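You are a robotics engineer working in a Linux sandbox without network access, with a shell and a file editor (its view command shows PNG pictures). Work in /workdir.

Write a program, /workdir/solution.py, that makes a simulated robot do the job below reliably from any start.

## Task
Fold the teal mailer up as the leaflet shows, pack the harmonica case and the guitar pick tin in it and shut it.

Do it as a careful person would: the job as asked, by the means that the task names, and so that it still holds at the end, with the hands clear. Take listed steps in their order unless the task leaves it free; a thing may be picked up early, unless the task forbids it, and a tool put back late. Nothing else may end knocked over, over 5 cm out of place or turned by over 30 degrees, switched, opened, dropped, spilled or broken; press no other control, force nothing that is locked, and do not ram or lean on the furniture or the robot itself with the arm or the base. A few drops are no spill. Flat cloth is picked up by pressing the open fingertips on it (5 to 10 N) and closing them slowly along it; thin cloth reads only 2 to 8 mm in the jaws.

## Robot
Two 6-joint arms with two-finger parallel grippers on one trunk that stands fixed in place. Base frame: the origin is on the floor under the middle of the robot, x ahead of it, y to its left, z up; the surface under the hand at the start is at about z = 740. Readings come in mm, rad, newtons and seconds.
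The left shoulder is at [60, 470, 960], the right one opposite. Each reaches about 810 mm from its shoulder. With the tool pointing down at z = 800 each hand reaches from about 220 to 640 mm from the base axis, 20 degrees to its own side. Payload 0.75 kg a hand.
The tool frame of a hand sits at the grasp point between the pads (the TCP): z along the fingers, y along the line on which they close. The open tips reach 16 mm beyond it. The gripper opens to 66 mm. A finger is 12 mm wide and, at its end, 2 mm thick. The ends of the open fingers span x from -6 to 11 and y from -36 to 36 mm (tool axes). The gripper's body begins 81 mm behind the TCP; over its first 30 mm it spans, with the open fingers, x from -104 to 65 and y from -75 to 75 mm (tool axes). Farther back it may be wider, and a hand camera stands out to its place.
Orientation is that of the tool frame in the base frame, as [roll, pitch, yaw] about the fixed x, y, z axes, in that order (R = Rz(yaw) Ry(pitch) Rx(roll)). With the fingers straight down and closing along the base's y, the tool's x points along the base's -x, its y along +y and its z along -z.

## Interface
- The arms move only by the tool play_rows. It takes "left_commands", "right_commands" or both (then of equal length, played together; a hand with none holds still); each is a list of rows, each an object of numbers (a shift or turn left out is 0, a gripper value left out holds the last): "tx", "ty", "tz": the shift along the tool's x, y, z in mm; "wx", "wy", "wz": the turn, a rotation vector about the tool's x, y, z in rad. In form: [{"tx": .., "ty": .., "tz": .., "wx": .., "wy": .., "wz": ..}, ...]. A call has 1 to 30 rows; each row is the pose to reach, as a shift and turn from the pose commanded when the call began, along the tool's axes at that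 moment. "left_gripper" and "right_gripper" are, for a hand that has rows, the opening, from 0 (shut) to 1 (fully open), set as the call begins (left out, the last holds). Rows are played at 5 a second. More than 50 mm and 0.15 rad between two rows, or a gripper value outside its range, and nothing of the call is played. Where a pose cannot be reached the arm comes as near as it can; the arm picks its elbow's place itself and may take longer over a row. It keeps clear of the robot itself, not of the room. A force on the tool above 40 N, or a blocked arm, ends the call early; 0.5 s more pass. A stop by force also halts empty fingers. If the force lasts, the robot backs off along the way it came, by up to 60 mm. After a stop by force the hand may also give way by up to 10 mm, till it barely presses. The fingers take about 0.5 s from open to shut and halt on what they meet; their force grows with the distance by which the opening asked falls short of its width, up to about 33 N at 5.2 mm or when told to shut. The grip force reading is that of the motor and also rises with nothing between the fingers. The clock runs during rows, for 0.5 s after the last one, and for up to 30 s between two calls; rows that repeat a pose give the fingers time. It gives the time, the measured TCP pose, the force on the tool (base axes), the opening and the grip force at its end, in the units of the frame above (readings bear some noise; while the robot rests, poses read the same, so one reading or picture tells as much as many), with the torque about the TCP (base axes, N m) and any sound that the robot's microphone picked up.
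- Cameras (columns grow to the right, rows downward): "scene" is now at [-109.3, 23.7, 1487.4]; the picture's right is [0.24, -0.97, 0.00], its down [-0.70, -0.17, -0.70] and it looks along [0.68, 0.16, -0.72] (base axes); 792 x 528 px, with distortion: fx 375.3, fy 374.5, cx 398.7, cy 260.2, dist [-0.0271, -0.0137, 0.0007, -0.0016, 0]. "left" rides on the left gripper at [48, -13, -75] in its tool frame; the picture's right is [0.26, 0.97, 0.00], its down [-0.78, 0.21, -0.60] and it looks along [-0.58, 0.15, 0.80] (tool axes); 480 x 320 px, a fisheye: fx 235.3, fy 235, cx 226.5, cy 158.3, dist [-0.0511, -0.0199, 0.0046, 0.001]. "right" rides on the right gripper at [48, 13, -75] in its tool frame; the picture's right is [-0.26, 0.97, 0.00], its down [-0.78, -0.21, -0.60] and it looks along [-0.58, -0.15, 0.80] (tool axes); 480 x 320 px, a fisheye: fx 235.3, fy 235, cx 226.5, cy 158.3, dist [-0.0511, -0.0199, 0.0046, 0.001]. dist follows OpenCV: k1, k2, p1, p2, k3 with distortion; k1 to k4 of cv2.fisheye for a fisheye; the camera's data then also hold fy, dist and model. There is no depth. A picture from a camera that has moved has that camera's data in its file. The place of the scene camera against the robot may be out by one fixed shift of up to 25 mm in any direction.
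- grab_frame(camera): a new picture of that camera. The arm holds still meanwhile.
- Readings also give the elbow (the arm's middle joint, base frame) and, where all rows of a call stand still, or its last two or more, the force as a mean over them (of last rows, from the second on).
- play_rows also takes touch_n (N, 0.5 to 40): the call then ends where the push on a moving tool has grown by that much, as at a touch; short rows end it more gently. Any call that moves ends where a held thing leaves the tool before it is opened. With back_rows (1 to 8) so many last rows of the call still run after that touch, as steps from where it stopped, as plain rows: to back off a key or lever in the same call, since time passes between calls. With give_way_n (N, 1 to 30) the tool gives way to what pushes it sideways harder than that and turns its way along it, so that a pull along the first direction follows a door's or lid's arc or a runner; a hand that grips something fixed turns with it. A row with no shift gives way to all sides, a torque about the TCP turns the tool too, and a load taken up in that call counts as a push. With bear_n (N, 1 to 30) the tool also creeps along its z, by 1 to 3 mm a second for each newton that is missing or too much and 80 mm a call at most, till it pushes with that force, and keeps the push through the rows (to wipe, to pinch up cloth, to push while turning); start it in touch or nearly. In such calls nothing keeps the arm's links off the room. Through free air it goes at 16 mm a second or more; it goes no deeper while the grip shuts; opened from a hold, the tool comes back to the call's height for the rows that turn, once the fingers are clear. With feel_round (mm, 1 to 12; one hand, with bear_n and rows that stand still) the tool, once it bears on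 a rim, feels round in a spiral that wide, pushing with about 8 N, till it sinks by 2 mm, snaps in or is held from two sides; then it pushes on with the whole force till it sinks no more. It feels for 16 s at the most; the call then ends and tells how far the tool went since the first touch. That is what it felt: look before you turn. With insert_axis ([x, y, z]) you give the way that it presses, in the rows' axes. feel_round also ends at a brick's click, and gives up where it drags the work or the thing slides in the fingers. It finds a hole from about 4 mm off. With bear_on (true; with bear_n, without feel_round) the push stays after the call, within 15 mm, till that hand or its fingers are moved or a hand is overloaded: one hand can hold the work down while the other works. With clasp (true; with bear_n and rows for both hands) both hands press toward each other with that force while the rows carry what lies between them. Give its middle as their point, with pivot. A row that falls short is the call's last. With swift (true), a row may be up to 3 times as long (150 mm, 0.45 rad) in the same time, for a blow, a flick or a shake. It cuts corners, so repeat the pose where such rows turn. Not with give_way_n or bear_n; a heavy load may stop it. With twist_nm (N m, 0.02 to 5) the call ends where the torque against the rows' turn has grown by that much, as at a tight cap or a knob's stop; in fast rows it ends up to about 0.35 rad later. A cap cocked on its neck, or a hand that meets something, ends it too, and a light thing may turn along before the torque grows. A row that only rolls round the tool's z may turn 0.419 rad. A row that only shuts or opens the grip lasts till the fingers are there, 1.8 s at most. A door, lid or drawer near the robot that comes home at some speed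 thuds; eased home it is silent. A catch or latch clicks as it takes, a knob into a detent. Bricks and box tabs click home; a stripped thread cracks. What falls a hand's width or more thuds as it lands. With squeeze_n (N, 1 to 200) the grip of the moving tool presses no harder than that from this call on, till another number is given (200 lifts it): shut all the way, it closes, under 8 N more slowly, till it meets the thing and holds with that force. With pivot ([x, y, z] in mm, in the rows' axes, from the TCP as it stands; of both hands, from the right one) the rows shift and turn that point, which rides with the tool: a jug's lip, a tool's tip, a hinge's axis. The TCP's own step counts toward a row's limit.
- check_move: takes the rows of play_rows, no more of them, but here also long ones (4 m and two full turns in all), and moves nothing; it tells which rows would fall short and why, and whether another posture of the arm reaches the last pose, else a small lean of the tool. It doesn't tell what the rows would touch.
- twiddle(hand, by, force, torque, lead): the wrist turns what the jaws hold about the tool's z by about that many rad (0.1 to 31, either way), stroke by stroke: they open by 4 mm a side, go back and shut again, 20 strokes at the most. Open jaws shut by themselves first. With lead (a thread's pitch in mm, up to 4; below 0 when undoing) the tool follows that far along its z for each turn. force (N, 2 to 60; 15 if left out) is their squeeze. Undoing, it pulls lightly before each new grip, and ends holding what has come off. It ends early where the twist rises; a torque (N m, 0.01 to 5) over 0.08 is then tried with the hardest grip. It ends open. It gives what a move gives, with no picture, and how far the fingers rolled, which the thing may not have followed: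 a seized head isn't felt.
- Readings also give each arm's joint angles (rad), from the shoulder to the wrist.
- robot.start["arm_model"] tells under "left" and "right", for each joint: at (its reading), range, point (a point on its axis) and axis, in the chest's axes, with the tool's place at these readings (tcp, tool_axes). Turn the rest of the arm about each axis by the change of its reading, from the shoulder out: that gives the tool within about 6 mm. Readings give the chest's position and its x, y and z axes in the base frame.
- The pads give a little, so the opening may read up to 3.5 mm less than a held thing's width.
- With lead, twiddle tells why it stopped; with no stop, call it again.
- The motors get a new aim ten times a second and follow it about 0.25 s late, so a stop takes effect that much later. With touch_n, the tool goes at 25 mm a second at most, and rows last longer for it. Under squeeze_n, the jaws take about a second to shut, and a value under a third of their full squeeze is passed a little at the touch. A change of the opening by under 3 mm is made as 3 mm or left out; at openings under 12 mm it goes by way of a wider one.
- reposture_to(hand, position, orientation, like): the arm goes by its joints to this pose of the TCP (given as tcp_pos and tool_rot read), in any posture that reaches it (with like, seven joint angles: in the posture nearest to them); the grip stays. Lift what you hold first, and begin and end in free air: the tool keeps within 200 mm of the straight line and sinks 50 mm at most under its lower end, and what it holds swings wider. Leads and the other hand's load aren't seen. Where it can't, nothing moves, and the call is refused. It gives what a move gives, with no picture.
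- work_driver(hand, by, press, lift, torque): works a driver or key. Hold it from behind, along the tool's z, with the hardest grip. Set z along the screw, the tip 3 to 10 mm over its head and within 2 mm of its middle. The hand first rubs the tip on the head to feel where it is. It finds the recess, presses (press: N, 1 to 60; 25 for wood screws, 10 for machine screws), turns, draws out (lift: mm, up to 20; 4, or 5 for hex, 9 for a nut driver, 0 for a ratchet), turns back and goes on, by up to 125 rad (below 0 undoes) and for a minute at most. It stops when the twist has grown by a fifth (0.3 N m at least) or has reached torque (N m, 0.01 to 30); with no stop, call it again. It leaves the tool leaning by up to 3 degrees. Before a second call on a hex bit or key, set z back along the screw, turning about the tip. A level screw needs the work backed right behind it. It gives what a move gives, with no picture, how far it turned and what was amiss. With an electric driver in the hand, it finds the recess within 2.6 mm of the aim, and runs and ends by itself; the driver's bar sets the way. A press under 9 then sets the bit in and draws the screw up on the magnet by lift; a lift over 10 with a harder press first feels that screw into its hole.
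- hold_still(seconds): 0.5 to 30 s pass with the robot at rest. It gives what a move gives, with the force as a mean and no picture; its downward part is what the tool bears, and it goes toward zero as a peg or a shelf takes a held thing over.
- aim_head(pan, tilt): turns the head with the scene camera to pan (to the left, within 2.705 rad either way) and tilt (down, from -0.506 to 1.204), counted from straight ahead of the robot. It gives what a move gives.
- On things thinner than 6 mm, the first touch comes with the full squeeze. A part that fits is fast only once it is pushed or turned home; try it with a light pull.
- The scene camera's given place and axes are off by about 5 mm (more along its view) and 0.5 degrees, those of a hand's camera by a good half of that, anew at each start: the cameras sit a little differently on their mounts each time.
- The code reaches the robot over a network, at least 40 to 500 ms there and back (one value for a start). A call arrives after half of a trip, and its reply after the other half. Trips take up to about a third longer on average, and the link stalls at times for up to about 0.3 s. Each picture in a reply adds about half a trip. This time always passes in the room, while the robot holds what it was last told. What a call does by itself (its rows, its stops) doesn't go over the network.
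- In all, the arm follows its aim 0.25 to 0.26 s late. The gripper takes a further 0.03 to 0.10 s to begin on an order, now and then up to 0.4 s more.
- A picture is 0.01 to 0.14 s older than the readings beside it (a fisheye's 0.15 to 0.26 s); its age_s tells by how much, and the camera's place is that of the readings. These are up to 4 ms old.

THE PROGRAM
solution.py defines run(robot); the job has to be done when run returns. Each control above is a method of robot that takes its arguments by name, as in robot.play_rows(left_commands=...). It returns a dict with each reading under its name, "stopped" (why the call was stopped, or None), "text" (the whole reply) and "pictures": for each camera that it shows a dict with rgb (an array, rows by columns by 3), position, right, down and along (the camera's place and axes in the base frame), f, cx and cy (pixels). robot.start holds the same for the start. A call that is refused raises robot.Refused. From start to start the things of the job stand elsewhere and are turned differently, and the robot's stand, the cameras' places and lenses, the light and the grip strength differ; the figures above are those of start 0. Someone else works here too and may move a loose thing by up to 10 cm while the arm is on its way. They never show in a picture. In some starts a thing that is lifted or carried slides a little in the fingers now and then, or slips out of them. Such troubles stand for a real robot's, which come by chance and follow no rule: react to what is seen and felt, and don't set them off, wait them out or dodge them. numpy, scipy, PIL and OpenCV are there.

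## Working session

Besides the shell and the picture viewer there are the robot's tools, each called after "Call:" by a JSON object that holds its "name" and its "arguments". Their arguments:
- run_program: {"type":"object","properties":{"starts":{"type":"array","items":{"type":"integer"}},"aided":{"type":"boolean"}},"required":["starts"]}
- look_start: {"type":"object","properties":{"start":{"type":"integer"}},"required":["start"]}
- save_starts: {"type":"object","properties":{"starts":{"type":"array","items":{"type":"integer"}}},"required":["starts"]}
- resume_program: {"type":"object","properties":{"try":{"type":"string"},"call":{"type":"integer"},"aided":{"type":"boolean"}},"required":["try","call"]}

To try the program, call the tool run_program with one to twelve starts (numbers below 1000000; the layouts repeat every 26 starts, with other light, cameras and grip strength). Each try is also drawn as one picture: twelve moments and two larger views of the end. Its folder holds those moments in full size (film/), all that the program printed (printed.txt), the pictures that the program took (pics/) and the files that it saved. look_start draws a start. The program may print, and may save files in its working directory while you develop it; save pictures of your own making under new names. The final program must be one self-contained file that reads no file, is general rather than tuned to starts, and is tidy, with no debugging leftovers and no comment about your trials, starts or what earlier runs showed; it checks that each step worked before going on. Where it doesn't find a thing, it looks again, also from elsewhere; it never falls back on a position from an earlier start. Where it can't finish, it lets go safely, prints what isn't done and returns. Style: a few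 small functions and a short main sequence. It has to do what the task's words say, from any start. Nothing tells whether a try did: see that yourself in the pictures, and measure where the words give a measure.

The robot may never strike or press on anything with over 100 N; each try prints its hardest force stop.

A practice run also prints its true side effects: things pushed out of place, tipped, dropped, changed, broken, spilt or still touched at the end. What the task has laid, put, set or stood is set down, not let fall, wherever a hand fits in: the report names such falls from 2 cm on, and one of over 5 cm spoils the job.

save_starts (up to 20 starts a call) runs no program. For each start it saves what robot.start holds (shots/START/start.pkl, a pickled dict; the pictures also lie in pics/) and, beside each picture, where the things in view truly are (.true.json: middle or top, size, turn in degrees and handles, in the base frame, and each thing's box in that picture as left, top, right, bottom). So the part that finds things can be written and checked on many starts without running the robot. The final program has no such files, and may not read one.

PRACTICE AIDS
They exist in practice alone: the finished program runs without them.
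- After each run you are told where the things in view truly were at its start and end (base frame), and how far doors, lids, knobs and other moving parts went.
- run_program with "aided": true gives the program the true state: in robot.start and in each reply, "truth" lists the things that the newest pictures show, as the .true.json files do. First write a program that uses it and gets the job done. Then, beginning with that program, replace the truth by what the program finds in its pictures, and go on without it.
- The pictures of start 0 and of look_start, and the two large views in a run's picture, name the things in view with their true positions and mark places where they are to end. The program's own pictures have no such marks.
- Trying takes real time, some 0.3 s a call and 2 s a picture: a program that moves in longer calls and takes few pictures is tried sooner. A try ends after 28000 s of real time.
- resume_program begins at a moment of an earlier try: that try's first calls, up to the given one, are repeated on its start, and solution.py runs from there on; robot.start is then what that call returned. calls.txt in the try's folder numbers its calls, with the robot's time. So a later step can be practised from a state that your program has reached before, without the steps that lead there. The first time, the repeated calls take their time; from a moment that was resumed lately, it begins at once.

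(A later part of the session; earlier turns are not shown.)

```bash
cd /workdir && cat f/a_kin.py f/b_model.py f/d_arms.py
```

```text
"""Fold the teal mailer, pack the harmonica case and the pick tin, and shut it."""
import cv2
import numpy as np
from scipy.spatial.transform import Rotation

# ---------------------------------------------------------------- geometry (mm)

SIDE = {"left": 1, "right": -1}
OTHER = {"left": "right", "right": "left"}
TABLE = 740.0


def turn(vector):
    return cv2.Rodrigues(np.asarray(vector, float))[0]


def about(axis, angle):
    return turn(angle * np.eye(3)["xyz".index(axis)])


def pose(R=np.eye(3), p=(0, 0, 0)):
    T = np.eye(4)
    T[:3, :3], T[:3, 3] = R, p
    return T


def on_table(x, y, yaw):
    return pose(about("z", yaw), [x, y, TABLE])


def inv(T):
    return pose(T[:3, :3].T, -T[:3, :3].T @ T[:3, 3])


def apply(T, points):
    return np.asarray(points, float) @ T[:3, :3].T + T[:3, 3]


def raised(T, height):
    return pose(p=[0, 0, height]) @ T


def unit(v):
    return v / (np.linalg.norm(v, axis=-1, keepdims=True) + 1e-9)


def twist(A, B):
    """The shift and rotation vector from A to B, along A's axes."""
    D = inv(A) @ B
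    return np.r_[D[:3, 3], Rotation.from_matrix(D[:3, :3]).as_rotvec()]


def moved(T, by):
    return T @ pose(turn(by[3:]), by[:3])


def sind(degrees):
    return np.sin(np.radians(degrees))


def cosd(degrees):
    return np.cos(np.radians(degrees))


def steps(start, end, size=5):
    return np.linspace(start, end, int(abs(end - start) / size) + 2)[1:]


# ---------------------------------------------------------------- arm kinematics

SHOULDER = np.array([60.0, 470.0, 960.0])
UPPER_ARM, UPPER_BEND, FOREARM, HAND = 305.94, 0.1974, 300.0, 199.7
JOINT_RANGE = np.array([[-3.05, -1.81, 0.04, -3.05, -1.83, -3.05], [3.05, 1.22, 3.10, 3.05, 2.19, 3.05]])
TOOL_ON_WRIST = about("y", np.pi / 2)
EASY_WRIST = np.array([0, 0, 0, 0, 0.6, 0])
TIP = np.array([3.0, 0, 16])


def forward(s, q):
    """Tool pose, and the places of shoulder, elbow and wrist, for the arm on side s."""
    shoulder = SHOULDER * [1, s, 1]
    R = about("z", -s * q[0])
    elbow = shoulder + UPPER_ARM * R @ [np.sin(q[1] + UPPER_BEND), 0, np.cos(q[1] + UPPER_BEND)]
    R = R @ about("y", q[1] + q[2] - np.pi / 2)
    wrist = elbow + FOREARM * R[:, 0]
    R = R @ about("x", -s * q[3]) @ about("y", q[4]) @ about("x", -s * q[5])
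    return pose(R @ TOOL_ON_WRIST, wrist + HAND * R[:, 0]), shoulder, elbow, wrist


def inverse(s, T, near):
    """The joint angles closest to `near` that put the tool at T, or None."""
    d = T[:3, 3] - HAND * T[:3, 2] - SHOULDER * [1, s, 1]
    reach = np.linalg.norm(d)
    if not 120 < reach < UPPER_ARM + FOREARM - 1:
        return None
    azimuth = np.arctan2(d[1], d[0])
    lean = np.arccos(d[2] / reach) - np.arccos((UPPER_ARM**2 + reach**2 - FOREARM**2) / (2 * UPPER_ARM * reach))
    bend = np.arccos((reach**2 - UPPER_ARM**2 - FOREARM**2) / (2 * UPPER_ARM * FOREARM))
    M = (about("z", azimuth) @ about("y", lean + bend - np.pi / 2)).T @ T[:3, :3] @ TOOL_ON_WRIST.T
    postures = [np.array([-s * azimuth, lean - UPPER_BEND, bend + UPPER_BEND,
                          -s * np.arctan2(flip * M[1, 0], -flip * M[2, 0]), flip * np.arccos(np.clip(M[0, 0], -1, 1)),
                          -s * np.arctan2(flip * M[0, 1], flip * M[0, 2])]) for flip in (1, -1)]
    q = min(postures, key=lambda q: np.abs(q - near).sum())
    return q if (JOINT_RANGE[0] < q).all() and (q < JOINT_RANGE[1]).all() else None


def jacobian(s, q, point):
    """How a point of the tool moves with each joint."""
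    T, shoulder, elbow, wrist = forward(s, q)
    across, fore = about("z", -s * q[0])[:, 1], unit(wrist - elbow)
    axes = [[0, 0, -s], across, across, -s * fore, turn(-s * q[3] * fore) @ across, -s * T[:3, 2]]
    return np.cross(axes, apply(T, point) - np.array([shoulder, shoulder, elbow, wrist, wrist, wrist])).T


# ---------------------------------------------------------------- the mailer
# Its frame lies under the middle of the base: u toward the lid, v to the left, z up.
# Crease angles are in degrees, 0 on the flat blank, positive toward the inside.

MID = 1.5  # half the card's thickness


def blank_panels():
    """For each panel: the panel it hangs on, its direction from the crease, the crease's distance, its outline."""
    def whole(half):
        return half + [(u, -v) for u, v in half[::-1]]

    panels = {"base": (None, (0, 0), 0, whole([(-54, 88.3), (54, 88.3)])),
              "front": ("base", (-1, 0), 54, whole([(-107, 4), (-118, 11), (-118, 85), (-54, 85)])),
              "back": ("base", (1, 0), 54, whole([(54, 85), (119, 85)])),
              "lid": ("back", (1, 0), 119, whole([(119, 77), (223.4, 77)])),
              "flap": ("lid", (1, 0), 223.4, whole([(223.4, 72.1), (264, 72.1), (276.5, 66.5), (282, 55)]))}
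    ear = [(57.5, 85), (57.5, 134), (101.3, 134), (115.2, 110), (116.4, 85)]
    for hand, s in SIDE.items():
        for name, parent, crease, outline in (
                ("outer", "base", 88.3, [(-55.2, 88.3), (-55.2, 153.3), (55.2, 153.3), (55.2, 88.3)]),
                ("top", hand + " outer", 153.3, [(-51, 153.3), (-50.7, 160), (50.7, 160), (51, 153.3)]),
                ("inner", hand + " top", 160, [(-50.7, 160), (-48, 223.2), (48, 223.2), (50.7, 160)]),
                ("back ear", "back", 85, ear),
                ("front ear", "front", 85, [(-u, v) for u, v in ear[::-1]]),
                ("wing", "lid", 77, [(122, 77), (123.3, 86.7), (140, 112.7), (166, 132.4), (198.7, 132.4), (217.5, 77)])):
            panels[f"{hand} {name}"] = (parent, (0, s), crease, [(u, s * v) for u, v in outline[::s]])
    return panels


PANELS = blank_panels()
NAMES = list(PANELS)


def folded(angles):
    """For each panel, the move from its place in the flat blank to its place at these crease angles."""
    frames = {"base": np.eye(4)}
    for name in NAMES[1:]:
        parent, (du, dv), crease, _ = PANELS[name]
        R = turn(np.radians(angles.get(name, 0)) * np.array([dv, -du, 0]))
        pivot = np.array([du * crease, dv * crease, MID])
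        frames[name] = frames[parent] @ pose(R, pivot - R @ pivot)
    return frames


class Outline:
    """Sample points along the panels' borders, and which of them show as edges of the teal."""

    def __init__(self):
        self.map = np.full((600, 600), 255, np.uint8)
        rows = []
        for index, name in enumerate(NAMES):
            corners = np.array(PANELS[name][3], float)
            cv2.fillPoly(self.map, [np.round(corners + 300).astype(np.int32)], index)
            for a, b in zip(corners, np.roll(corners, -1, 0)):
                count, (du, dv) = max(1, int(np.linalg.norm(b - a) / 6)), unit(b - a)
                rows += [[*(a + (b - a) * (k + 0.5) / count), MID, -dv, du, 0, index] for k in range(count)]
        rows = np.array(rows)
        self.points, self.outward, self.panel = rows[:, :3], rows[:, 3:6], rows[:, 6].astype(int)
        self.cut = self.panel_at(self.points + 2.5 * self.outward) == 255

    def panel_at(self, points):
        cells = np.clip(points[..., :2] + 300.5, 0, 599).astype(int)
        return self.map[cells[..., 1], cells[..., 0]]

    def place(self, frames, which, points):
        """Where these samples are once their panels are folded."""
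        T = np.array(list(frames.values()))[self.panel[which]]
        return np.einsum("nij,nj->ni", T[:, :3, :3], points) + T[:, :3, 3]

    def depth(self, frames, eye, rays):
        """How far each ray goes until it meets card."""
        nearest = np.full(len(rays), np.inf)
        for index, T in enumerate(frames.values()):
            start, along = apply(inv(T), eye), rays @ T[:3, :3]
            t = (MID - start[2]) / (along[:, 2] + 1e-9)
            hit = (t > 0) & (self.panel_at(start + t[:, None] * along) == index)
            nearest[hit] = np.minimum(nearest[hit], t[hit])
        return nearest

    def seen_from(self, frames, eye):
        """The samples where teal ends against the room or a brown cut edge: index, point, outward way."""
        sight = self.points - np.array([apply(inv(T), eye) for T in frames.values()])[self.panel]
        away = unit(np.cross(np.cross(self.outward, [0, 0, 1]), sight))
        away *= np.sign((away * self.outward).sum(1))[:, None]
        points = self.points + MID * np.where(self.cut[:, None], -np.sign(sight) * [0, 0, 1], away)
        rays, past = (self.place(frames, slice(None), points + gap * away) - eye for gap in (0, 6))
        distance = np.linalg.norm(rays, axis=1)
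        shown = self.depth(frames, eye, unit(rays)) > distance - 4
        behind = self.depth(frames, eye, unit(past))
        brown = self.cut & ((unit(sight) * self.outward).sum(1) < -0.3) & (behind > distance + 12)
        which = np.flatnonzero(shown & (np.isinf(behind) | brown) & (np.abs(unit(sight)[:, 2]) > 0.1))
        return which, points[which], away[which]


OUTLINE = Outline()

# ---------------------------------------------------------------- moving

JOINT_STIFFNESS = np.array([55, 290, 230, 60, 110, 20]) * 1e3  # N mm per rad


class Mishap(Exception):
    """A step didn't go as planned."""


def lean(ahead=0, outward=0, spin=0):
    """A tool pointing down, spun, and with its body leaning ahead and to its own side (degrees)."""
    return turn(np.radians([-outward, ahead, 0])) @ about("z", np.radians(spin)) @ np.diag([-1.0, 1, -1])


def spot(point, R, across=0):
    """The tool pose with the fingertip that is `across` mm outward of the jaws' middle at this point."""
    return pose(R, point - R @ (TIP + [0, across, 0]))


HOME = spot([330, 225, 140], lean(-10, 45, -10))
ROOM = on_table(0, 0, 0)


class Arm:
    """Where one arm truly is, and the commands that bring its soft, sticky joints to an aim."""

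    def __init__(self, name, reply):
        self.name, self.s = name, SIDE[name]
        self.mirror = np.diag([1, self.s, 1, 1])
        self.offsets, self.way, self.trim = np.zeros(6), np.zeros(6), np.zeros((2, 6))
        self.read(reply)
        self.reset()

    def read(self, reply):
        self.measured = pose(Rotation.from_euler("xyz", reply[self.name + "_tool_rot"]).as_matrix(),
                             reply[self.name + "_tcp_pos"])
        rounded = np.delete(reply[self.name + "_joint angles"], 2)
        exact = inverse(self.s, self.measured, rounded)
        self.joints = self.offsets + (rounded if exact is None or np.abs(exact - rounded).max() > 0.02 else exact)
        self.tool, self.width = forward(self.s, self.joints)[0], reply[self.name + "_width"]

    def relax(self):
        self.aim, self.planned = self.tool, self.joints

    def reset(self):
        self.relax()
        self.command, self.push = self.measured, np.zeros(3)

    def posture(self, T, near):
        q = inverse(self.s, T, near)
        if q is None:
            raise Mishap(f"the {self.name} hand can't reach {T[:3, 3].round()}")
        return q

    def command_for(self, T, push):
        """The next command on the way through T, ahead of it by the joints' sag, friction and the push (N)."""
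        q = self.posture(T, self.planned)
        _, shoulder, elbow, wrist = forward(self.s, q)
        out = about("z", -self.s * q[0])[:, 0]
        load = -jacobian(self.s, q, [-20, 0, -100])[2]
        load[1:3] += np.array([0.3 * (elbow - shoulder) + 0.8 * (wrist - shoulder), 0.8 * (wrist - elbow)]) @ out
        sag = load * [0, 19.5, 12, 40, 40, 0] * 1e-6
        friction = np.array([3.2, 3.5 + 0.012 * load[1], 6.5, 4.4, 4.2, 4.4]) * 1e-3
        turning = np.abs(q - self.planned) > np.array([1, 1, 1.5, 3, 2, 4]) * 1e-3
        self.way = np.where(turning, np.sign(q - self.planned), self.way)
        self.aim, self.push, self.planned = T, push, np.where(turning, q, self.planned)
        lead = self.way * (friction - self.trim[1]) - sag - self.trim[0] + push @ jacobian(self.s, q, TIP) / JOINT_STIFFNESS
        return forward(self.s, q - self.offsets + lead)[0]

    def learn(self):
        """Trim the commands by what a move through free air has left over."""
        error = np.clip(self.joints - self.planned, -0.005, 0.005)
        self.trim += 0.2 * np.array([error, error * self.way])
        self.planned = self.joints


class Hand:
    """One hand, or both as mirror images. Poses and pushes are in the mailer's frame, with v to the hand's own side."""

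    def __init__(self, job, *arms):
        self.job, self.arms, self.arm, self.name = job, arms, arms[0], arms[0].name

    def named(self, panel):
        return panel if panel in PANELS else f"{self.name} {panel}"

    def angle(self, panel):
        return self.job.angles[self.named(panel)]

    def panel(self, panel, changes=()):
        """A panel's frame, as last seen but for these changed crease angles."""
        angles = {**self.job.angles, **{self.named(name): changes[name] for name in changes}}
        return self.arm.mirror @ folded(angles)[self.named(panel)] @ self.arm.mirror

    def to_base(self, arm, T, frame=None):
        return (self.job.frame if frame is None else frame) @ arm.mirror @ T @ arm.mirror

    def tip(self, across=0):
        return apply(self.arm.mirror @ inv(self.job.frame) @ self.arm.tool @ self.arm.mirror, TIP + [0, across, 0])

    def pushes(self, push):
        return {arm: push @ (self.job.frame @ arm.mirror)[:3, :3].T for arm in self.arms}

    def swing(self, goal, frame=None):
        """Go there by the joints, through free air."""
        for arm in self.arms:
            self.job.swing(arm, self.to_base(arm, goal, frame))

    def home(self):
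        self.swing(HOME, ROOM)

    def go(self, *goals, push=(0, 0, 0), **options):
        """Go through the goals on straight lines, while the push changes evenly to this one."""
        self.job.go({arm: [self.to_base(arm, T) for T in goals] for arm in self.arms}, self.pushes(push), **options)

    def follow(self, path, pushes):
        self.job.play({arm: [self.to_base(arm, T) for T in path] for arm in self.arms}, self.pushes(pushes))

    def stay(self, push=(0, 0, 0), **options):
        self.job.go({arm: [arm.aim] for arm in self.arms}, self.pushes(push), step=5, **options)

    def relax(self):
        """Take the place where the hand has come to rest as its aim."""
        for arm in self.arms:
            arm.relax()

    def insist(self, limit=8):
        """Push harder, up to the limit (N), while a fingertip lags behind its aim."""
        for _ in range(3):
            pushes = {}
            for arm in self.arms:
                lag, J = apply(arm.aim, TIP) - apply(arm.tool, TIP), jacobian(arm.s, arm.joints, TIP)
                push = arm.push + 0.8 * np.linalg.solve(J / JOINT_STIFFNESS @ J.T, lag)
                if np.linalg.norm(lag) > 3:
                    pushes[arm] = push * min(1, limit / np.linalg.norm(push))
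            if pushes:
                self.job.go({arm: [arm.aim] for arm in pushes}, pushes, step=5, wait=1)

    def grip(self, width, squeeze=200):
        self.job.send({arm: [arm.command] for arm in self.arms}, width, squeeze_n=squeeze)

    def back_off(self, distance):
        self.job.go({arm: [arm.aim @ pose(p=[0, 0, -distance])] for arm in self.arms})


class Job:
    """The robot, and what is known of the mailer."""

    def __init__(self, robot):
        self.robot = robot
        self.arms = {name: Arm(name, robot.start) for name in SIDE}
        self.hands = {name: Hand(self, arm) for name, arm in self.arms.items()}
        self.both = Hand(self, *self.arms.values())
        self.camera_errors = dict.fromkeys(["scene", *SIDE], np.zeros(6))
        self.place, self.angles = np.zeros(3), dict.fromkeys(NAMES[1:], 0.0)
        self.holder = self.held_at = None

    @property
    def frame(self):
        return on_table(*self.place)

    def take(self, reply):
        for arm in self.arms.values():
            arm.read(reply)
            if reply["stopped"]:
                arm.reset()
        if reply["stopped"]:
            raise Mishap(reply["stopped"])

    def send(self, commands, grip=None, **options):
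        for arm, poses in commands.items():
            options[arm.name + "_commands"] = [dict(zip(("tx", "ty", "tz", "wx", "wy", "wz"), twist(arm.command, T).tolist()))
                                               for T in poses]
            if grip is not None:
                options[arm.name + "_gripper"] = grip / 66
        reply = self.robot.play_rows(**options)
        for arm, poses in commands.items():
            arm.command = poses[-1]
        self.take(reply)

    def play(self, paths, pushes, grip=None):
        """Play each arm's path, a pose to a row, with a push for each row or one for all."""
        commands = {arm: list(map(arm.command_for, path, np.broadcast_to(pushes[arm], (len(path), 3))))
                    for arm, path in paths.items()}
        for first in range(0, max(map(len, paths.values())), 30):
            self.send({arm: poses[first:first + 30] for arm, poses in commands.items()}, grip)

    def go(self, goals, pushes=None, step=30, wait=0, grip=None):
        """Move the arms through their goals at `step` mm a row; long steps are for free air."""
        paths = {arm: [arm.aim] for arm in goals}
        for stage in zip(*goals.values()):
            legs = np.array([twist(path[-1], goal) for path, goal in zip(paths.values(), stage)])
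            rows = 1 + int((np.linalg.norm(legs.reshape(-1, 2, 3), axis=2) / [step, 0.1]).max())
            for path, leg in zip(paths.values(), legs):
                path += [moved(path[-1], leg * (k + 1) / rows) for k in range(rows)]
        paths = {arm: path[1:] + path[-1:] * wait for arm, path in paths.items()}
        self.play(paths, {arm: np.linspace(arm.push, pushes[arm] if pushes else 0, len(path) + 1)[1:]
                          for arm, path in paths.items()}, grip)
        if step >= 20:
            for arm in goals:
                arm.learn()

    def swing(self, arm, goal):
        """Reposture to the goal; where that is refused, to a pose above it, and go down from there."""
        if np.abs(goal - arm.aim).max() < 1e-6:
            return
        aim = arm.aim
        for lift in (0, 40, 90):
            q = arm.posture(raised(goal, lift), EASY_WRIST)
            arm.way, arm.planned = np.sign(q - arm.joints), q
            T = arm.command_for(raised(goal, lift), np.zeros(3))
            try:
                reply = self.robot.reposture_to(hand=arm.name, position=T[:3, 3].tolist(), like=np.insert(q, 2, 0).tolist(),
                                                orientation=Rotation.from_matrix(T[:3, :3]).as_euler("xyz").tolist())
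            except self.robot.Refused:
                arm.aim, arm.planned = aim, arm.joints
                continue
            arm.command = T
            self.take(reply)
            arm.planned = arm.joints
            return self.go({arm: [goal]}) if lift else None
        raise Mishap(f"the {arm.name} arm finds no way to {goal[:3, 3].round()}")

    def wait(self, seconds):
        self.take(self.robot.hold_still(seconds=seconds))

    def view(self, camera):
        view = View(self.robot.grab_frame(camera=camera)["pictures"][camera])
        if camera in SIDE:
            view.place = self.arms[camera].tool @ inv(self.arms[camera].measured) @ view.place
        view.place = moved(view.place, self.camera_errors[camera])
        return view

    def look(self, *doubtful):
        """See where the mailer is and how it is folded; the doubtful creases may be at any angle."""
        views = [self.view(camera) for camera in self.camera_errors if camera != self.holder]
        for lost in (False, True):
            place, angles = search_mailer(views[0], self.angles, self.place[2]) if lost else self.place, self.angles
            place, angles = fit_mailer(views, place, angles)
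            if doubtful:
                for name in doubtful:
                    angles[name] = scan_crease(views, place, angles, name)
                place, angles = fit_mailer(views, place, angles, (6, 4, 3))
            confirmed, contradicted = support(views, place, angles)
            if confirmed > 30 + 2 * contradicted:
                self.place, self.angles = place, angles
                return
        raise Mishap("the mailer isn't seen as expected")

    def hold(self, name, point, R, push=(0, 0, -18)):
        """Press the mailer down at this point with a hand's shut fingers, and keep it so."""
        if self.holder == name and np.allclose(point, self.held_at):
            return
        self.let_go()
        hand, before, T = self.hands[name], self.place, spot(point, R)
        hand.swing(raised(T, max(40, 100 - point[2])))
        if hand.arm.width > 2:
            hand.grip(0)
        hand.go(raised(T, 9))
        hand.go(raised(T, -1), step=5)
        hand.relax()
        hand.stay(push, wait=2)
        self.holder, self.held_at = name, point
        self.look()
        if (np.abs(self.place - before) > [15, 15, 0.12]).any():
            raise Mishap("the mailer has moved")

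    def let_go(self):
        if self.holder:
            hand, self.holder = self.hands[self.holder], None
            hand.stay(wait=1)
            hand.back_off(100)
            hand.home()

    def withdraw(self):
        """Let go of everything and bring the hands home."""
        for name, hand in self.hands.items():
            if name != self.holder and np.abs(hand.arm.tool - hand.to_base(hand.arm, HOME, ROOM)).max() > 25:
                hand.relax()
                hand.grip(min(66, hand.arm.width + 10))
                hand.back_off(90)
            if name != self.holder:
                hand.home()
        self.let_go()
```

```bash
cd /workdir && cat f/e_steps.py f/g_main.py
```

```text
# ---------------------------------------------------------------- getting ready

WORK_X = 412  # where the mailer is folded: within reach, and clear of the robot's base plate
PLATE_X = 185
PARKING = np.array([335, 425])
SURVEY = [(340, 240, 90, 30, 30, -80), (340, 90, 130, -10, -20, -120), (420, 50, 110, -40, -10, 10),
          (350, 30, 190, 30, 70, 80), (380, 300, 160, -20, 50, 120)]


def survey(job):
    """Look at the flat blank from several sides, to learn its place and the errors of arms and cameras."""
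    job.robot.aim_head(pan=0.0, tilt=0.95)
    job.both.home()
    before, shots = search_mailer(job.view("scene"), {}, 0), []
    for name, hand in job.hands.items():
        for T in [spot(s[:3], lean(*s[3:])) for s in SURVEY] + [HOME]:
            hand.swing(T, ROOM)
            shots.append((name, hand.arm.joints, job.view(name)))
    scene = job.view("scene")
    place = search_mailer(scene, {}, 0)
    if (np.abs(place - before) > [7, 7, 0.05]).any():
        raise Mishap("the mailer has moved")
    place, offsets, errors = fit_robot(scene, shots, place)
    scene.place = moved(scene.place, errors["scene"])
    if support([scene], place, {}) @ [1, -3] < 80:
        raise Mishap("no flat mailer is seen")
    job.place, job.camera_errors = place, errors
    for name, arm in job.arms.items():
        arm.offsets = offsets[name]
    job.wait(0.5)
    job.both.relax()


def locate(hand, item):
    """The item's place, as the head sees it, or else a hand from above its side of the table."""
    job = hand.job
    place = find_item(job.view("scene"), item)
    for seeker in (hand, job.hands[OTHER[hand.name]]):
        for T in (spot([300, 380, 170], lean(20, 0, -20)), spot([370, 300, 170], lean(0, 0, -20))):
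            if place is None:
                seeker.swing(T, ROOM)
                place = find_item(job.view(seeker.name), item)
                seeker.home()
    if place is None:
        raise Mishap(f"the {item} isn't seen")
    return place


def grasp_pose(arm, place, height):
    """The most upright grasp across the item that is in reach and keeps the hand's body off the base plate."""
    body = [(18, 75, -85), (18, -75, -85), (-27, 75, -85), (-27, -75, -85), (60, 0, -80), (-104, 0, -110)]
    grasps = []
    for spin in (0, 180):
        for tilt in range(-40, 41, 10):
            T = on_table(*place) @ spot([0, 0, height], lean(tilt, 0, spin))
            q = inverse(arm.s, T, EASY_WRIST)
            if q is not None and inverse(arm.s, raised(T, 110), q) is not None:
                crowding = max(0, PLATE_X + 45 - apply(T, body)[:, 0].min())
                grasps.append((abs(tilt) + 2 * crowding + 5 * abs(q[5] + 0.5), T))
    if not grasps:
        raise Mishap(f"the {arm.name} hand can't reach the item")
    return min(grasps, key=lambda grasp: grasp[0])[1]


def pick(hand, item):
    """Take hold of the item where it lies. Gives the tool's pose in the item's frame."""
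    job, arm, (_, width, height) = hand.job, hand.arm, ITEMS[item][1]
    place = locate(hand, item)
    hand.grip(66)
    for _ in range(3):
        job.swing(arm, raised(grasp_pose(arm, place, height - 11), 70))
        guess, place = place, find_item(job.view(hand.name), item)
        if place is None:
            hand.home()
            place = locate(hand, item)
        if np.linalg.norm((place - guess)[:2]) < 15:
            break
    T = grasp_pose(arm, place, height - 11)
    if (np.abs(twist(arm.aim, raised(T, 70))) > [20] * 3 + [0.3] * 3).any():
        job.swing(arm, raised(T, 70))
    job.go({arm: [raised(T, 22)]})
    job.go({arm: [T]}, step=10)
    hand.grip(0, squeeze=20)
    if abs(arm.width - width) > 5:
        raise Mishap(f"the {item} isn't in the fingers")
    held = inv(on_table(*place)) @ arm.tool
    return pose(p=[0, -apply(held, TIP)[1], 0]) @ held


def park(hand, item):
    """Carry the item, just above the table, to where the hands won't sweep."""
    job, arm = hand.job, hand.arm
    if np.linalg.norm(locate(hand, item)[:2] - PARKING * [1, arm.s]) < 40:
        return
    pick(hand, item)
    start = arm.aim
    end = pose(p=[*(PARKING * [1, arm.s] - apply(start, TIP)[:2]), 0]) @ start
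    job.go({arm: [raised(start, 16), raised(end, 16)]}, step=15)
    job.go({arm: [raised(end, 2)]}, step=5)
    hand.grip(66)
    job.go({arm: [raised(end, 90)]})
    hand.home()
    if np.linalg.norm(locate(hand, item)[:2] - PARKING * [1, arm.s]) > 40:
        raise Mishap(f"the {item} isn't where it was put")


def slide(job, goal):
    """Slide the mailer to the goal (x, y, yaw) under two fingertips."""
    def over(arm, place, height=0):
        x, y, z = apply(on_table(*place), contacts[arm])
        R = lean(np.interp(x, [300, 400], [8, -14]), 12, -25)
        return arm.mirror @ spot([x, arm.s * y, z + height], R) @ arm.mirror

    job.let_go()
    lying = [(0, 125)] + [(u, 108) for u, wall in ((-85, "front"), (85, "back")) if job.angles[wall] < 10]
    contacts = {arm: min(([u, arm.s * v, 3] for u, v in lying), key=lambda p: abs(apply(job.frame, p)[0] - 360) + 0.6 * abs(p[0]))
                for arm in job.arms.values()}
    for arm in contacts:
        job.swing(arm, over(arm, job.place, 60))
    job.go({arm: [over(arm, job.place, 9)] for arm in contacts}, grip=0)
    job.go({arm: [over(arm, job.place, -1)] for arm in contacts}, step=4)
    job.both.relax()
    contacts = {arm: apply(inv(job.frame) @ arm.tool, TIP) for arm in contacts}
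    path = np.linspace(job.place, goal, 3 + int(np.linalg.norm((goal - job.place) * [1, 1, 200]) / 10))
    tips = {arm: np.array([apply(on_table(*place), point) for place in path]) for arm, point in contacts.items()}
    job.play({arm: [over(arm, place) for place in path] for arm in contacts},
             {arm: 2 * unit(np.diff(tips[arm], axis=0, prepend=tips[arm][:1])) - [0, 0, 5] for arm in contacts})
    job.place = goal
    job.both.insist()
    job.both.stay(wait=1)
    job.both.back_off(60)
    job.both.home()
    job.look()


def square(job, x=WORK_X, slack=1.0):
    """Have the mailer lie straight, this far ahead."""
    for _ in range(4):
        if (np.abs(job.place - [x, 0, 0]) < slack * np.array([11, 25, 0.07])).all():
            return
        slide(job, np.array([x, 0.0, 0.0]))
    raise Mishap("the mailer doesn't slide")


# ---------------------------------------------------------------- folding
# A crease that is held bent for some seconds keeps about this share of the bend, so walls are bent well past upright.

KEPT = 0.575


def spring(panel, angle, rest):
    """The moment (N mm) that holds a crease at this angle."""
    _, (du, _), _, outline = PANELS[panel]
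    return 0.042 * np.ptp(outline, axis=0)[abs(du)] * max(0, angle - max(rest, 0.52 * angle - 2))


def bend(hand, panel, start, peak, point, tool, across=0, seconds=4):
    """Push a panel round its crease to the peak angle, hold it there and ease it back.

    point(angle) is where the fingertip bears on the panel; tool(angle, panel's axes) is how the tool is turned.
    """
    _, (du, dv), crease, _ = PANELS[hand.named(panel)]

    def sweep(angles, rest):
        frames = [hand.panel(panel, {panel: a}) for a in angles]
        hand.follow([spot(apply(M, point(a)), tool(a, M[:3, :3]), across) for a, M in zip(angles, frames)],
                    [M[:3, 2] * spring(hand.named(panel), a, rest) / (np.dot(point(a), [du, abs(dv), 0]) - crease)
                     for a, M in zip(angles, frames)])

    sweep(steps(start, peak), hand.angle(panel))
    rest = hand.job.angles[hand.named(panel)] = max(hand.angle(panel), KEPT * peak)
    hand.job.wait(seconds)
    sweep(steps(peak, rest - 14), rest)


def flick(hand, panel, edge, creases, peak, force):
    """Lift a flat panel's free edge by friction: bear on it with a fingertip and follow its arc."""
    def frame(angle):
        return hand.panel(panel, {**dict.fromkeys(NAMES[1:], 0), **dict.fromkeys(creases, angle / len(creases))})

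    def at(angle, out=0, z=0):
        return spot(apply(frame(angle), edge + [0, out, z]) + found, lean(0, 8), 33)

    found, angles = 0, [1, 3, 7, *steps(7, peak, 8)]
    hand.swing(at(0, 4, 45))
    hand.go(at(0, 4, 10), grip=66)
    hand.go(at(0, 4, -0.7), step=4)
    hand.relax()
    found = (hand.tip(33) - edge) * [1, 0, 1]
    hand.go(at(0), push=[0, -force, -1], step=10, wait=2)
    hand.relax()
    found = hand.tip(33) - edge
    hand.follow([at(a) for a in angles], [-force * frame(a)[:3, 1] for a in angles])
    hand.go(at(peak, 15, 0.5), step=16)


def get_under(hand, panel, u, v, creases, peak, force):
    """Slip the outer fingertip under the flat panel whose edge is at (u, v)."""
    def at(out, z, tilt):
        return spot([u, v + out, z], lean(0, tilt), 33)

    for tries in range(3):
        if tries != 1 or sum(map(hand.angle, creases)) < 7:
            flick(hand, panel, np.array([u, v, 0]), creases, peak, force)
        hand.go(at(8, 22, 35), at(6, 8, 52))
        hand.go(at(6, 2.5, 54), step=4)
        hand.go(at(-20, 3, 58), push=[0, -1.5, 0.5], step=6)
        if (hand.tip(33)[1:] < [v - 8, 5]).all():
            return
        hand.go(at(6, 3, 52), at(20, 25, 45), step=15)
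        hand.job.look()
    raise Mishap(f"the finger doesn't get under the {hand.named(panel)}")


def raise_wall(hand, wall, peak):
    """Lift the front or back wall off the table, by way of its ear."""
    d, ear = PANELS[wall][1][0], wall + " ear"

    def point(angle):
        return [d * np.interp(angle, [4, 30], [100, 108]), np.interp(angle, [4, 20], [90, 72]), 0]

    def tool(angle, R):
        swivel = -d * np.interp(angle, [10, 45], [0, 29 - 9 * d])
        return R @ about("z", np.radians(swivel)) @ lean(0, np.interp(angle, [4, 40], [58, 86]))

    get_under(hand, ear, 88 * d, 134, [ear], 36, 6)
    M = hand.panel(wall, {wall: 4})
    hand.go(spot(apply(M, point(4)), tool(4, M[:3, :3]), 33), push=[0, -1.5, 1], step=7)
    bend(hand, wall, 4, peak, point, tool, 33, seconds=3)
    hand.back_off(75)
    hand.home()
    hand.job.angles[hand.named(ear)] = 8
    hand.job.look(wall, hand.named(ear))


def expect(job, panel, low, high):
    if not low <= job.angles[panel] <= high:
        raise Mishap(f"the {panel} stands at {job.angles[panel]:.0f} degrees")


def fold_back(job):
    """Lift the back wall, then bend it over by the lid, which stays upright and so ends leaning back."""
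    def pinch(back, lid, v=66):
        M = hand.panel("lid", {"back": back, "lid": lid})
        return M @ spot([174, v, MID], about("z", -0.24) @ lean(0, np.interp(back, [35, 62], [72, 90])))

    def drive(backs, lids, back_rest, lid_rest):
        hand.follow(list(map(pinch, backs, lids)),
                    [hand.panel("back", {"back": a})[:3, 2] * (spring("back", a, back_rest) + spring("lid", -b, -lid_rest)) / 65
                     for a, b in zip(backs, lids)])

    hand = job.hands["left"]
    if job.angles["back"] < 30:
        square(job, np.clip(free_depth(job.view("scene")) - 300, 322, WORK_X))
        crowded = job.place[0] < 365
        job.hold("right", [-22 if crowded else 0, 20, 3], lean(-3, 15, -45) if crowded else lean(-20, 15, 0))
        raise_wall(hand, "back", 82)
        expect(job, "back", 30, 95)
    square(job, slack=1.5)
    job.hold("right", [-25, 20, 3], lean(-31, 22, 25))
    back, lid = job.angles["back"], job.angles["lid"]
    hand.swing(pinch(back, lid, 165))
    hand.go(pinch(back, lid), pinch(max(back, 62), lid), step=15, grip=66)
    hand.grip(0)
    if not 1 < hand.arm.width < 7:
        raise Mishap("the lid isn't in the fingers")
    backs = steps(max(back, 62), 165)
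    drive(backs, np.minimum(lid, 78 - backs), back, lid)
    job.angles.update({"back": 86, "lid": -47, "left back ear": -42, "right back ear": -42})
    job.wait(5)
    backs = steps(165, 93)
    drive(backs, np.interp(backs, [93, 165], [-48, -87]), 93, -48)
    hand.grip(40)
    hand.back_off(100)
    hand.home()
    job.look("left back ear", "right back ear")
    expect(job, "back", 76, 97)


def fold_front(job):
    """Lift the front wall, then bend it over with the shut fingers."""
    def point(angle):
        return [-110, 41, np.interp(angle, [45, 80], [-6, 0])]

    def tool(angle, _=None):
        return lean(*(np.interp(angle, [40, 140], ends) for ends in ((-18, -43), (11, 25), (-17, -29))))

    hand = job.hands["left"]
    square(job, slack=1.3)
    if job.angles["front"] < 30:
        job.hold("right", [0, 25, 3], lean(-8, 14, 10))
        raise_wall(hand, "front", 92)
        expect(job, "front", 30, 95)
    job.hold("right", [33, 45, 3], lean(-18, 2))
    start = job.angles["front"] - 12
    T = spot(apply(hand.panel("front", {"front": start}), point(start + 12)), tool(start + 12))
    hand.swing(T @ pose(p=[0, 0, -70]))
    hand.go(T, step=20, grip=0)
    bend(hand, "front", start, 153, point, tool, seconds=5)
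    job.angles.update({"left front ear": -37, "right front ear": -37})
    hand.back_off(70)
    hand.home()
    job.look("left front ear", "right front ear")
    expect(job, "front", 78, 100)


def fold_ear(hand, wall):
    """Sweep an ear round with one finger and crimp it flat against its wall, which the other finger backs."""
    def at(out, inward, width, rise=5, roll=12 * (wall == "back")):
        R = about("y", np.radians(roll)) @ about("z", -0.47 * d) @ lean(0, 90, 90 - 90 * d)
        return M @ spot([d * (75 + rise), 85 + out, MID + inward], R, -d * width / 2)

    def push(angle):
        return M[:3, :3] @ [0, -sind(angle), cosd(angle)] * spring(ear, angle, start) / 50

    job, ear, d = hand.job, hand.named(wall + " ear"), PANELS[wall][1][0]
    square(job, slack=1.5)
    steady(hand)
    M, start = hand.panel(wall), job.angles[ear]
    behind = 48 * sind(min(start, 0)) - 20
    hand.swing(at(85, behind, 0, 25))
    hand.go(at(26, behind, 0, 4), step=20, grip=0)
    hand.go(at(28, behind / 2 - 10, 0, 2), at(33, -20, 0, 0), push=0.7 * push(0), step=10)
    hand.grip(50)
    angles = steps(8, 80, 9)
    hand.follow([at(38 * cosd(a), 38 * sind(a), 50, a / 16) for a in angles], [push(a) for a in angles])
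    hand.insist()
    hand.go(at(-10, 39, 50), push=push(100), step=7)
    hand.grip(36)
    hand.go(at(-20, 34, 36), at(-30, 34, 36), push=push(135) * [0.3, 0.6, 0], step=7)
    hand.go(at(-30, 4.5, 6, roll=0), step=9, wait=18, grip=0)
    job.angles[ear] = 100
    hand.grip(22)
    hand.go(at(70, 12, 20, 25), step=20)
    hand.home()
    job.look(ear)
    expect(job, ear, 85, 120)


def steady(hand):
    """Have the other hand hold the mailer down in the middle."""
    hand.job.hold(OTHER[hand.name], [0, 15, 3], lean(-14, 10, 6))


def raise_side(hand):
    """Lift a side's long flap off the table, so that it stays about half way up."""
    job = hand.job
    if hand.angle("outer") > 35:
        return
    steady(hand)
    get_under(hand, "inner", 0, 224, ["top", "inner"], 68, 5)
    angles = steps(2, 90, 4)
    frames = [hand.panel("inner", {"outer": a, "top": 12 + a / 10, "inner": 12}) for a in angles]
    path = [spot(apply(M, [0, np.interp(a, [2, 30], [195, 168]), 0]), lean(0, np.interp(a, [0, 15, 90], [52, 60, 70])), 33)
            for a, M in zip(angles, frames)]
    hand.follow(path, [M[:3, 2] * spring("left outer", a, 0) / 80 for a, M in zip(angles, frames)])
    job.angles.update({hand.named("outer"): 50, hand.named("top"): 14, hand.named("inner"): 6})
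    job.wait(3)
    hand.follow(path[:-16:-1], np.zeros(3))
    hand.back_off(70)
    hand.home()
    job.look(hand.named("outer"))
    expect(job, hand.named("outer"), 35, 80)


def fold_sides(job):
    """With both hands, stand the outer walls up, turn the inner walls in over the ears and click their tabs home."""
    def at(v, z, tilt, width):
        return spot([-8, v, z], lean(-8, tilt), width / 2)

    hands = job.both
    job.let_go()
    job.look()
    hands.grip(55)
    hands.swing(at(225, 60, 65, 55))
    hands.go(at(200, 42, 65, 55))
    hands.go(at(140, 42, 65, 55), at(98, 48, 60, 55), push=[0, -3, 0], step=12)
    hands.go(at(95, 48, 15, 55), push=[0, -2, -4], step=12)
    hands.go(at(95, 38, 15, 55), push=[0, -2, -4], step=6)
    hands.go(at(95, 38, 12, 32), push=[0, -2, -4], step=6, wait=1, grip=32)
    hands.go(at(93, 20, 8, 32), push=[0, -2, -3], step=6)
    hands.go(at(89, 20, 4, 10), push=[0, -1, -1], step=6, wait=5, grip=0)
    job.angles.update({f"{name} {panel}": 90 for name in SIDE for panel in ("outer", "top", "inner", "front ear", "back ear")})
    hands.stay(wait=3, grip=30)
    hands.back_off(90)
    hands.home()
    job.look("left inner", "right inner")


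def drive_flap(hand, peak, rest):
    """Pinch the tuck flap from the side, bring lid and flap to the peak angles, and let them go at their rest angles."""
    def pinch(angles, v=55):
        return hand.panel("flap", dict(zip(("lid", "flap"), angles))) @ spot([263, v, MID], lean(0, 90))

    job = hand.job
    start = job.angles["lid"], job.angles["flap"]
    hand.swing(pinch(start, 150))
    hand.grip(30)
    hand.go(pinch(start), step=20)
    hand.grip(0)
    if not 1 < hand.arm.width < 7:
        raise Mishap("the tuck flap isn't in the fingers")
    hand.go(*map(pinch, np.linspace(start, peak, 20)), step=15)
    job.angles["lid"], job.angles["flap"] = rest
    job.wait(4)
    hand.go(*map(pinch, np.linspace(peak, rest, 10)), step=15)
    hand.grip(22)
    hand.back_off(95)
    hand.home()
    job.look("lid", "flap")


def fold_flap(hand):
    steady(hand)
    lid = hand.angle("lid")
    drive_flap(hand, (lid - 15, 106), (lid, 56))
    expect(hand.job, "flap", 42, 75)


def fold_wing(hand):
    """Bend a lid wing forward with the finger that is behind it."""
    point, R, start = [166, 112, 0], hand.panel("lid")[:3, :3] @ lean(0, 86), hand.angle("wing")
    steady(hand)
    T = spot(apply(hand.panel("wing"), [166, 112, -14]), R, 33)
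    hand.swing(T @ pose(p=[0, 0, -50]))
    hand.grip(66)
    hand.go(T, step=20)
    bend(hand, "wing", start, 102, lambda angle: point, lambda angle, axes: R, 33)
    hand.back_off(70)
    hand.home()
    hand.job.look(hand.named("wing"))
    expect(hand.job, hand.named("wing"), 40, 80)


# ---------------------------------------------------------------- packing and shutting
# The items lie side by side, so each goes in tilted to keep the fingers off the near wall:
# where its lowest edge comes down (u, v), and the tilt toward the lid.

BEDS = {"guitar pick tin": (1, -32, 17), "harmonica case": (10, 17, -22)}


def pack(hand, item):
    job, arm, (u, v, tilt), width = hand.job, hand.arm, BEDS[item], ITEMS[item][1][1]
    job.let_go()
    held = pick(hand, item)
    bed = pose(about("y", np.radians(tilt)), [u, v, 6]) @ pose(p=[-np.sign(tilt) * width / 2, 0, 0])
    T = max((bed @ pose(about("z", yaw)) @ held for yaw in (np.pi / 2, -np.pi / 2)), key=lambda T: arm.s * T[1, 0])
    over = pose(p=[tilt / 2, 0, 85]) @ T
    job.go({arm: [raised(arm.aim, 20), job.frame @ pose(p=[0, 220 * arm.s, 22]) @ T]}, step=20)
    job.look()
    job.go({arm: [raised(arm.aim, 65), job.frame @ over, job.frame @ raised(T, 20)]}, step=20)
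    job.go({arm: [job.frame @ T]}, step=7)
    hand.grip(width + 9)
    hand.back_off(90)
    hand.home()
    job.look()


def tuck_wings(job):
    """Stand the lid up, then squeeze both wings in and bring the lid down by them until they are inside."""
    def press(lid, wing, gap=0):
        M = hands.panel("wing", {"lid": lid, "wing": wing})
        return spot(apply(M, [193, 107, -gap]), lean(0, np.interp(lid, [0, 40], [80, 62])))

    def push(lid, wing):
        return hands.panel("wing", {"lid": lid, "wing": wing})[:3, 2] * spring("left wing", wing, rest) / 30

    hands = job.both
    if job.angles["lid"] < -15:
        job.hold("right", [-35, 82, 68], lean(-5, 58))
        drive_flap(job.hands["left"], (22, job.angles["flap"] + 12), (2, job.angles["flap"]))
        expect(job, "lid", -15, 30)
    job.let_go()
    job.look()
    lid, rest = job.angles["lid"], min(job.angles["left wing"], job.angles["right wing"])
    hands.swing(pose(p=[0, 50, 0]) @ press(lid, rest, 8))
    hands.go(press(lid, rest, 8), step=20, grip=0)
    path = [(lid, wing) for wing in steps(rest - 10, 106, 7)] + [(a, 106) for a in steps(lid, 60, 4)]
    hands.follow([press(*angles) for angles in path], [push(a, wing) - [0, 0, 1.5 * (a > lid)] for a, wing in path])
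    job.angles.update({"lid": 55, "left wing": 88, "right wing": 88})
    job.wait(1.5)
    hands.go(press(60, 88, 10), step=7)
    hands.back_off(70)
    hands.home()
    job.look("lid", "left wing", "right wing")
    expect(job, "lid", 40, 70)


def tuck_flap(job):
    """Hold the mailer by the lid's hinge, push the flap in behind the front wall and lower the lid by it."""
    def point(lid, flap, gap=0):
        return apply(hand.panel("flap", {"lid": lid, "flap": flap}), [255, 5, -gap])

    def push(lid, flap):
        return unit(hinge - point(lid, flap)) * spring("flap", flap, rest) / 32 / sind(flap)

    hand, R = job.hands["left"], lean(-40, 22, -25)
    job.hold("right", apply(hand.panel("lid"), [130, 10, 0]), lean(-3, 30, 0), push=[-1, 0, -10])
    lid, rest, hinge = job.angles["lid"], job.angles["flap"], apply(hand.panel("lid"), [119, 5, 0])
    hand.swing(spot(point(lid, rest, 50), R))
    hand.go(spot(point(lid, rest, 10), R), step=20)
    path = list(np.linspace((lid, rest), (50, 120), 14))
    hand.follow([spot(point(*angles, 2), R) for angles in path], [push(*angles) for angles in path])
    hand.insist(14)
    hand.go(spot(point(59, 117, 2), R), spot(point(68, 108, 2), R), push=push(68, 108) - [0, 0, 2], step=5)
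    job.angles.update(lid=66, flap=104)
    hand.go(spot(point(68, 102, 12), R), step=6)
    hand.back_off(50)
    hand.home()
    job.let_go()
    job.look("lid", "flap")
    expect(job, "flap", 92, 115)


def press_lid(job):
    hand, R = job.hands["left"], lean(-15, 12, -25)
    angles = steps(job.angles["lid"] - 10, 90, 3)
    path = [spot(apply(hand.panel("lid", {"lid": a}), [207, 0, 0]), R) for a in angles]
    hand.swing(raised(path[0], 30))
    hand.follow(path, [[0, 0, -min(7, k)] for k in range(len(path))])
    hand.stay([0, 0, -17], wait=3)
    job.angles.update(lid=90, flap=90)
    job.wait(4)
    hand.stay(wait=1)
    hand.back_off(70)
    hand.home()
    job.look("lid")
    expect(job, "lid", 84, 100)


# ---------------------------------------------------------------- the job

def attempt(job, name, step, *arguments):
    """Do a step, up to three times; after a mishap, withdraw and look at the mailer anew."""
    for tries in range(3):
        try:
            if tries and step is not survey:
                job.look(*NAMES[1:])
            step(*arguments)
            return True
        except (Mishap, job.robot.Refused) as mishap:
            print(f"{name}: {mishap}")
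            job.withdraw()
    return False


def run(robot):
    job = Job(robot)
    left, right = job.hands.values()
    plan = [("find the mailer", survey, job),
            ("move the harmonica case aside", park, left, "harmonica case"),
            ("move the pick tin aside", park, right, "guitar pick tin"),
            ("fold the back wall", fold_back, job),
            ("fold the front wall", fold_front, job),
            *[(f"fold the {hand.name} {wall} ear", fold_ear, hand, wall) for hand in (left, right) for wall in ("back", "front")],
            ("raise the right side", raise_side, right),
            ("raise the left side", raise_side, left),
            ("fold the side walls", fold_sides, job),
            ("fold the tuck flap", fold_flap, left),
            ("fold the left wing", fold_wing, left),
            ("fold the right wing", fold_wing, right),
            ("pack the pick tin", pack, right, "guitar pick tin"),
            ("pack the harmonica case", pack, left, "harmonica case"),
            ("tuck the wings in", tuck_wings, job),
            ("tuck the flap in", tuck_flap, job),
            ("press the lid shut", press_lid, job)]
    while plan and attempt(job, *plan[0]):
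        plan.pop(0)
    print("Not done: " + ", ".join(step[0] for step in plan) if plan else "The mailer is packed and shut.")
```

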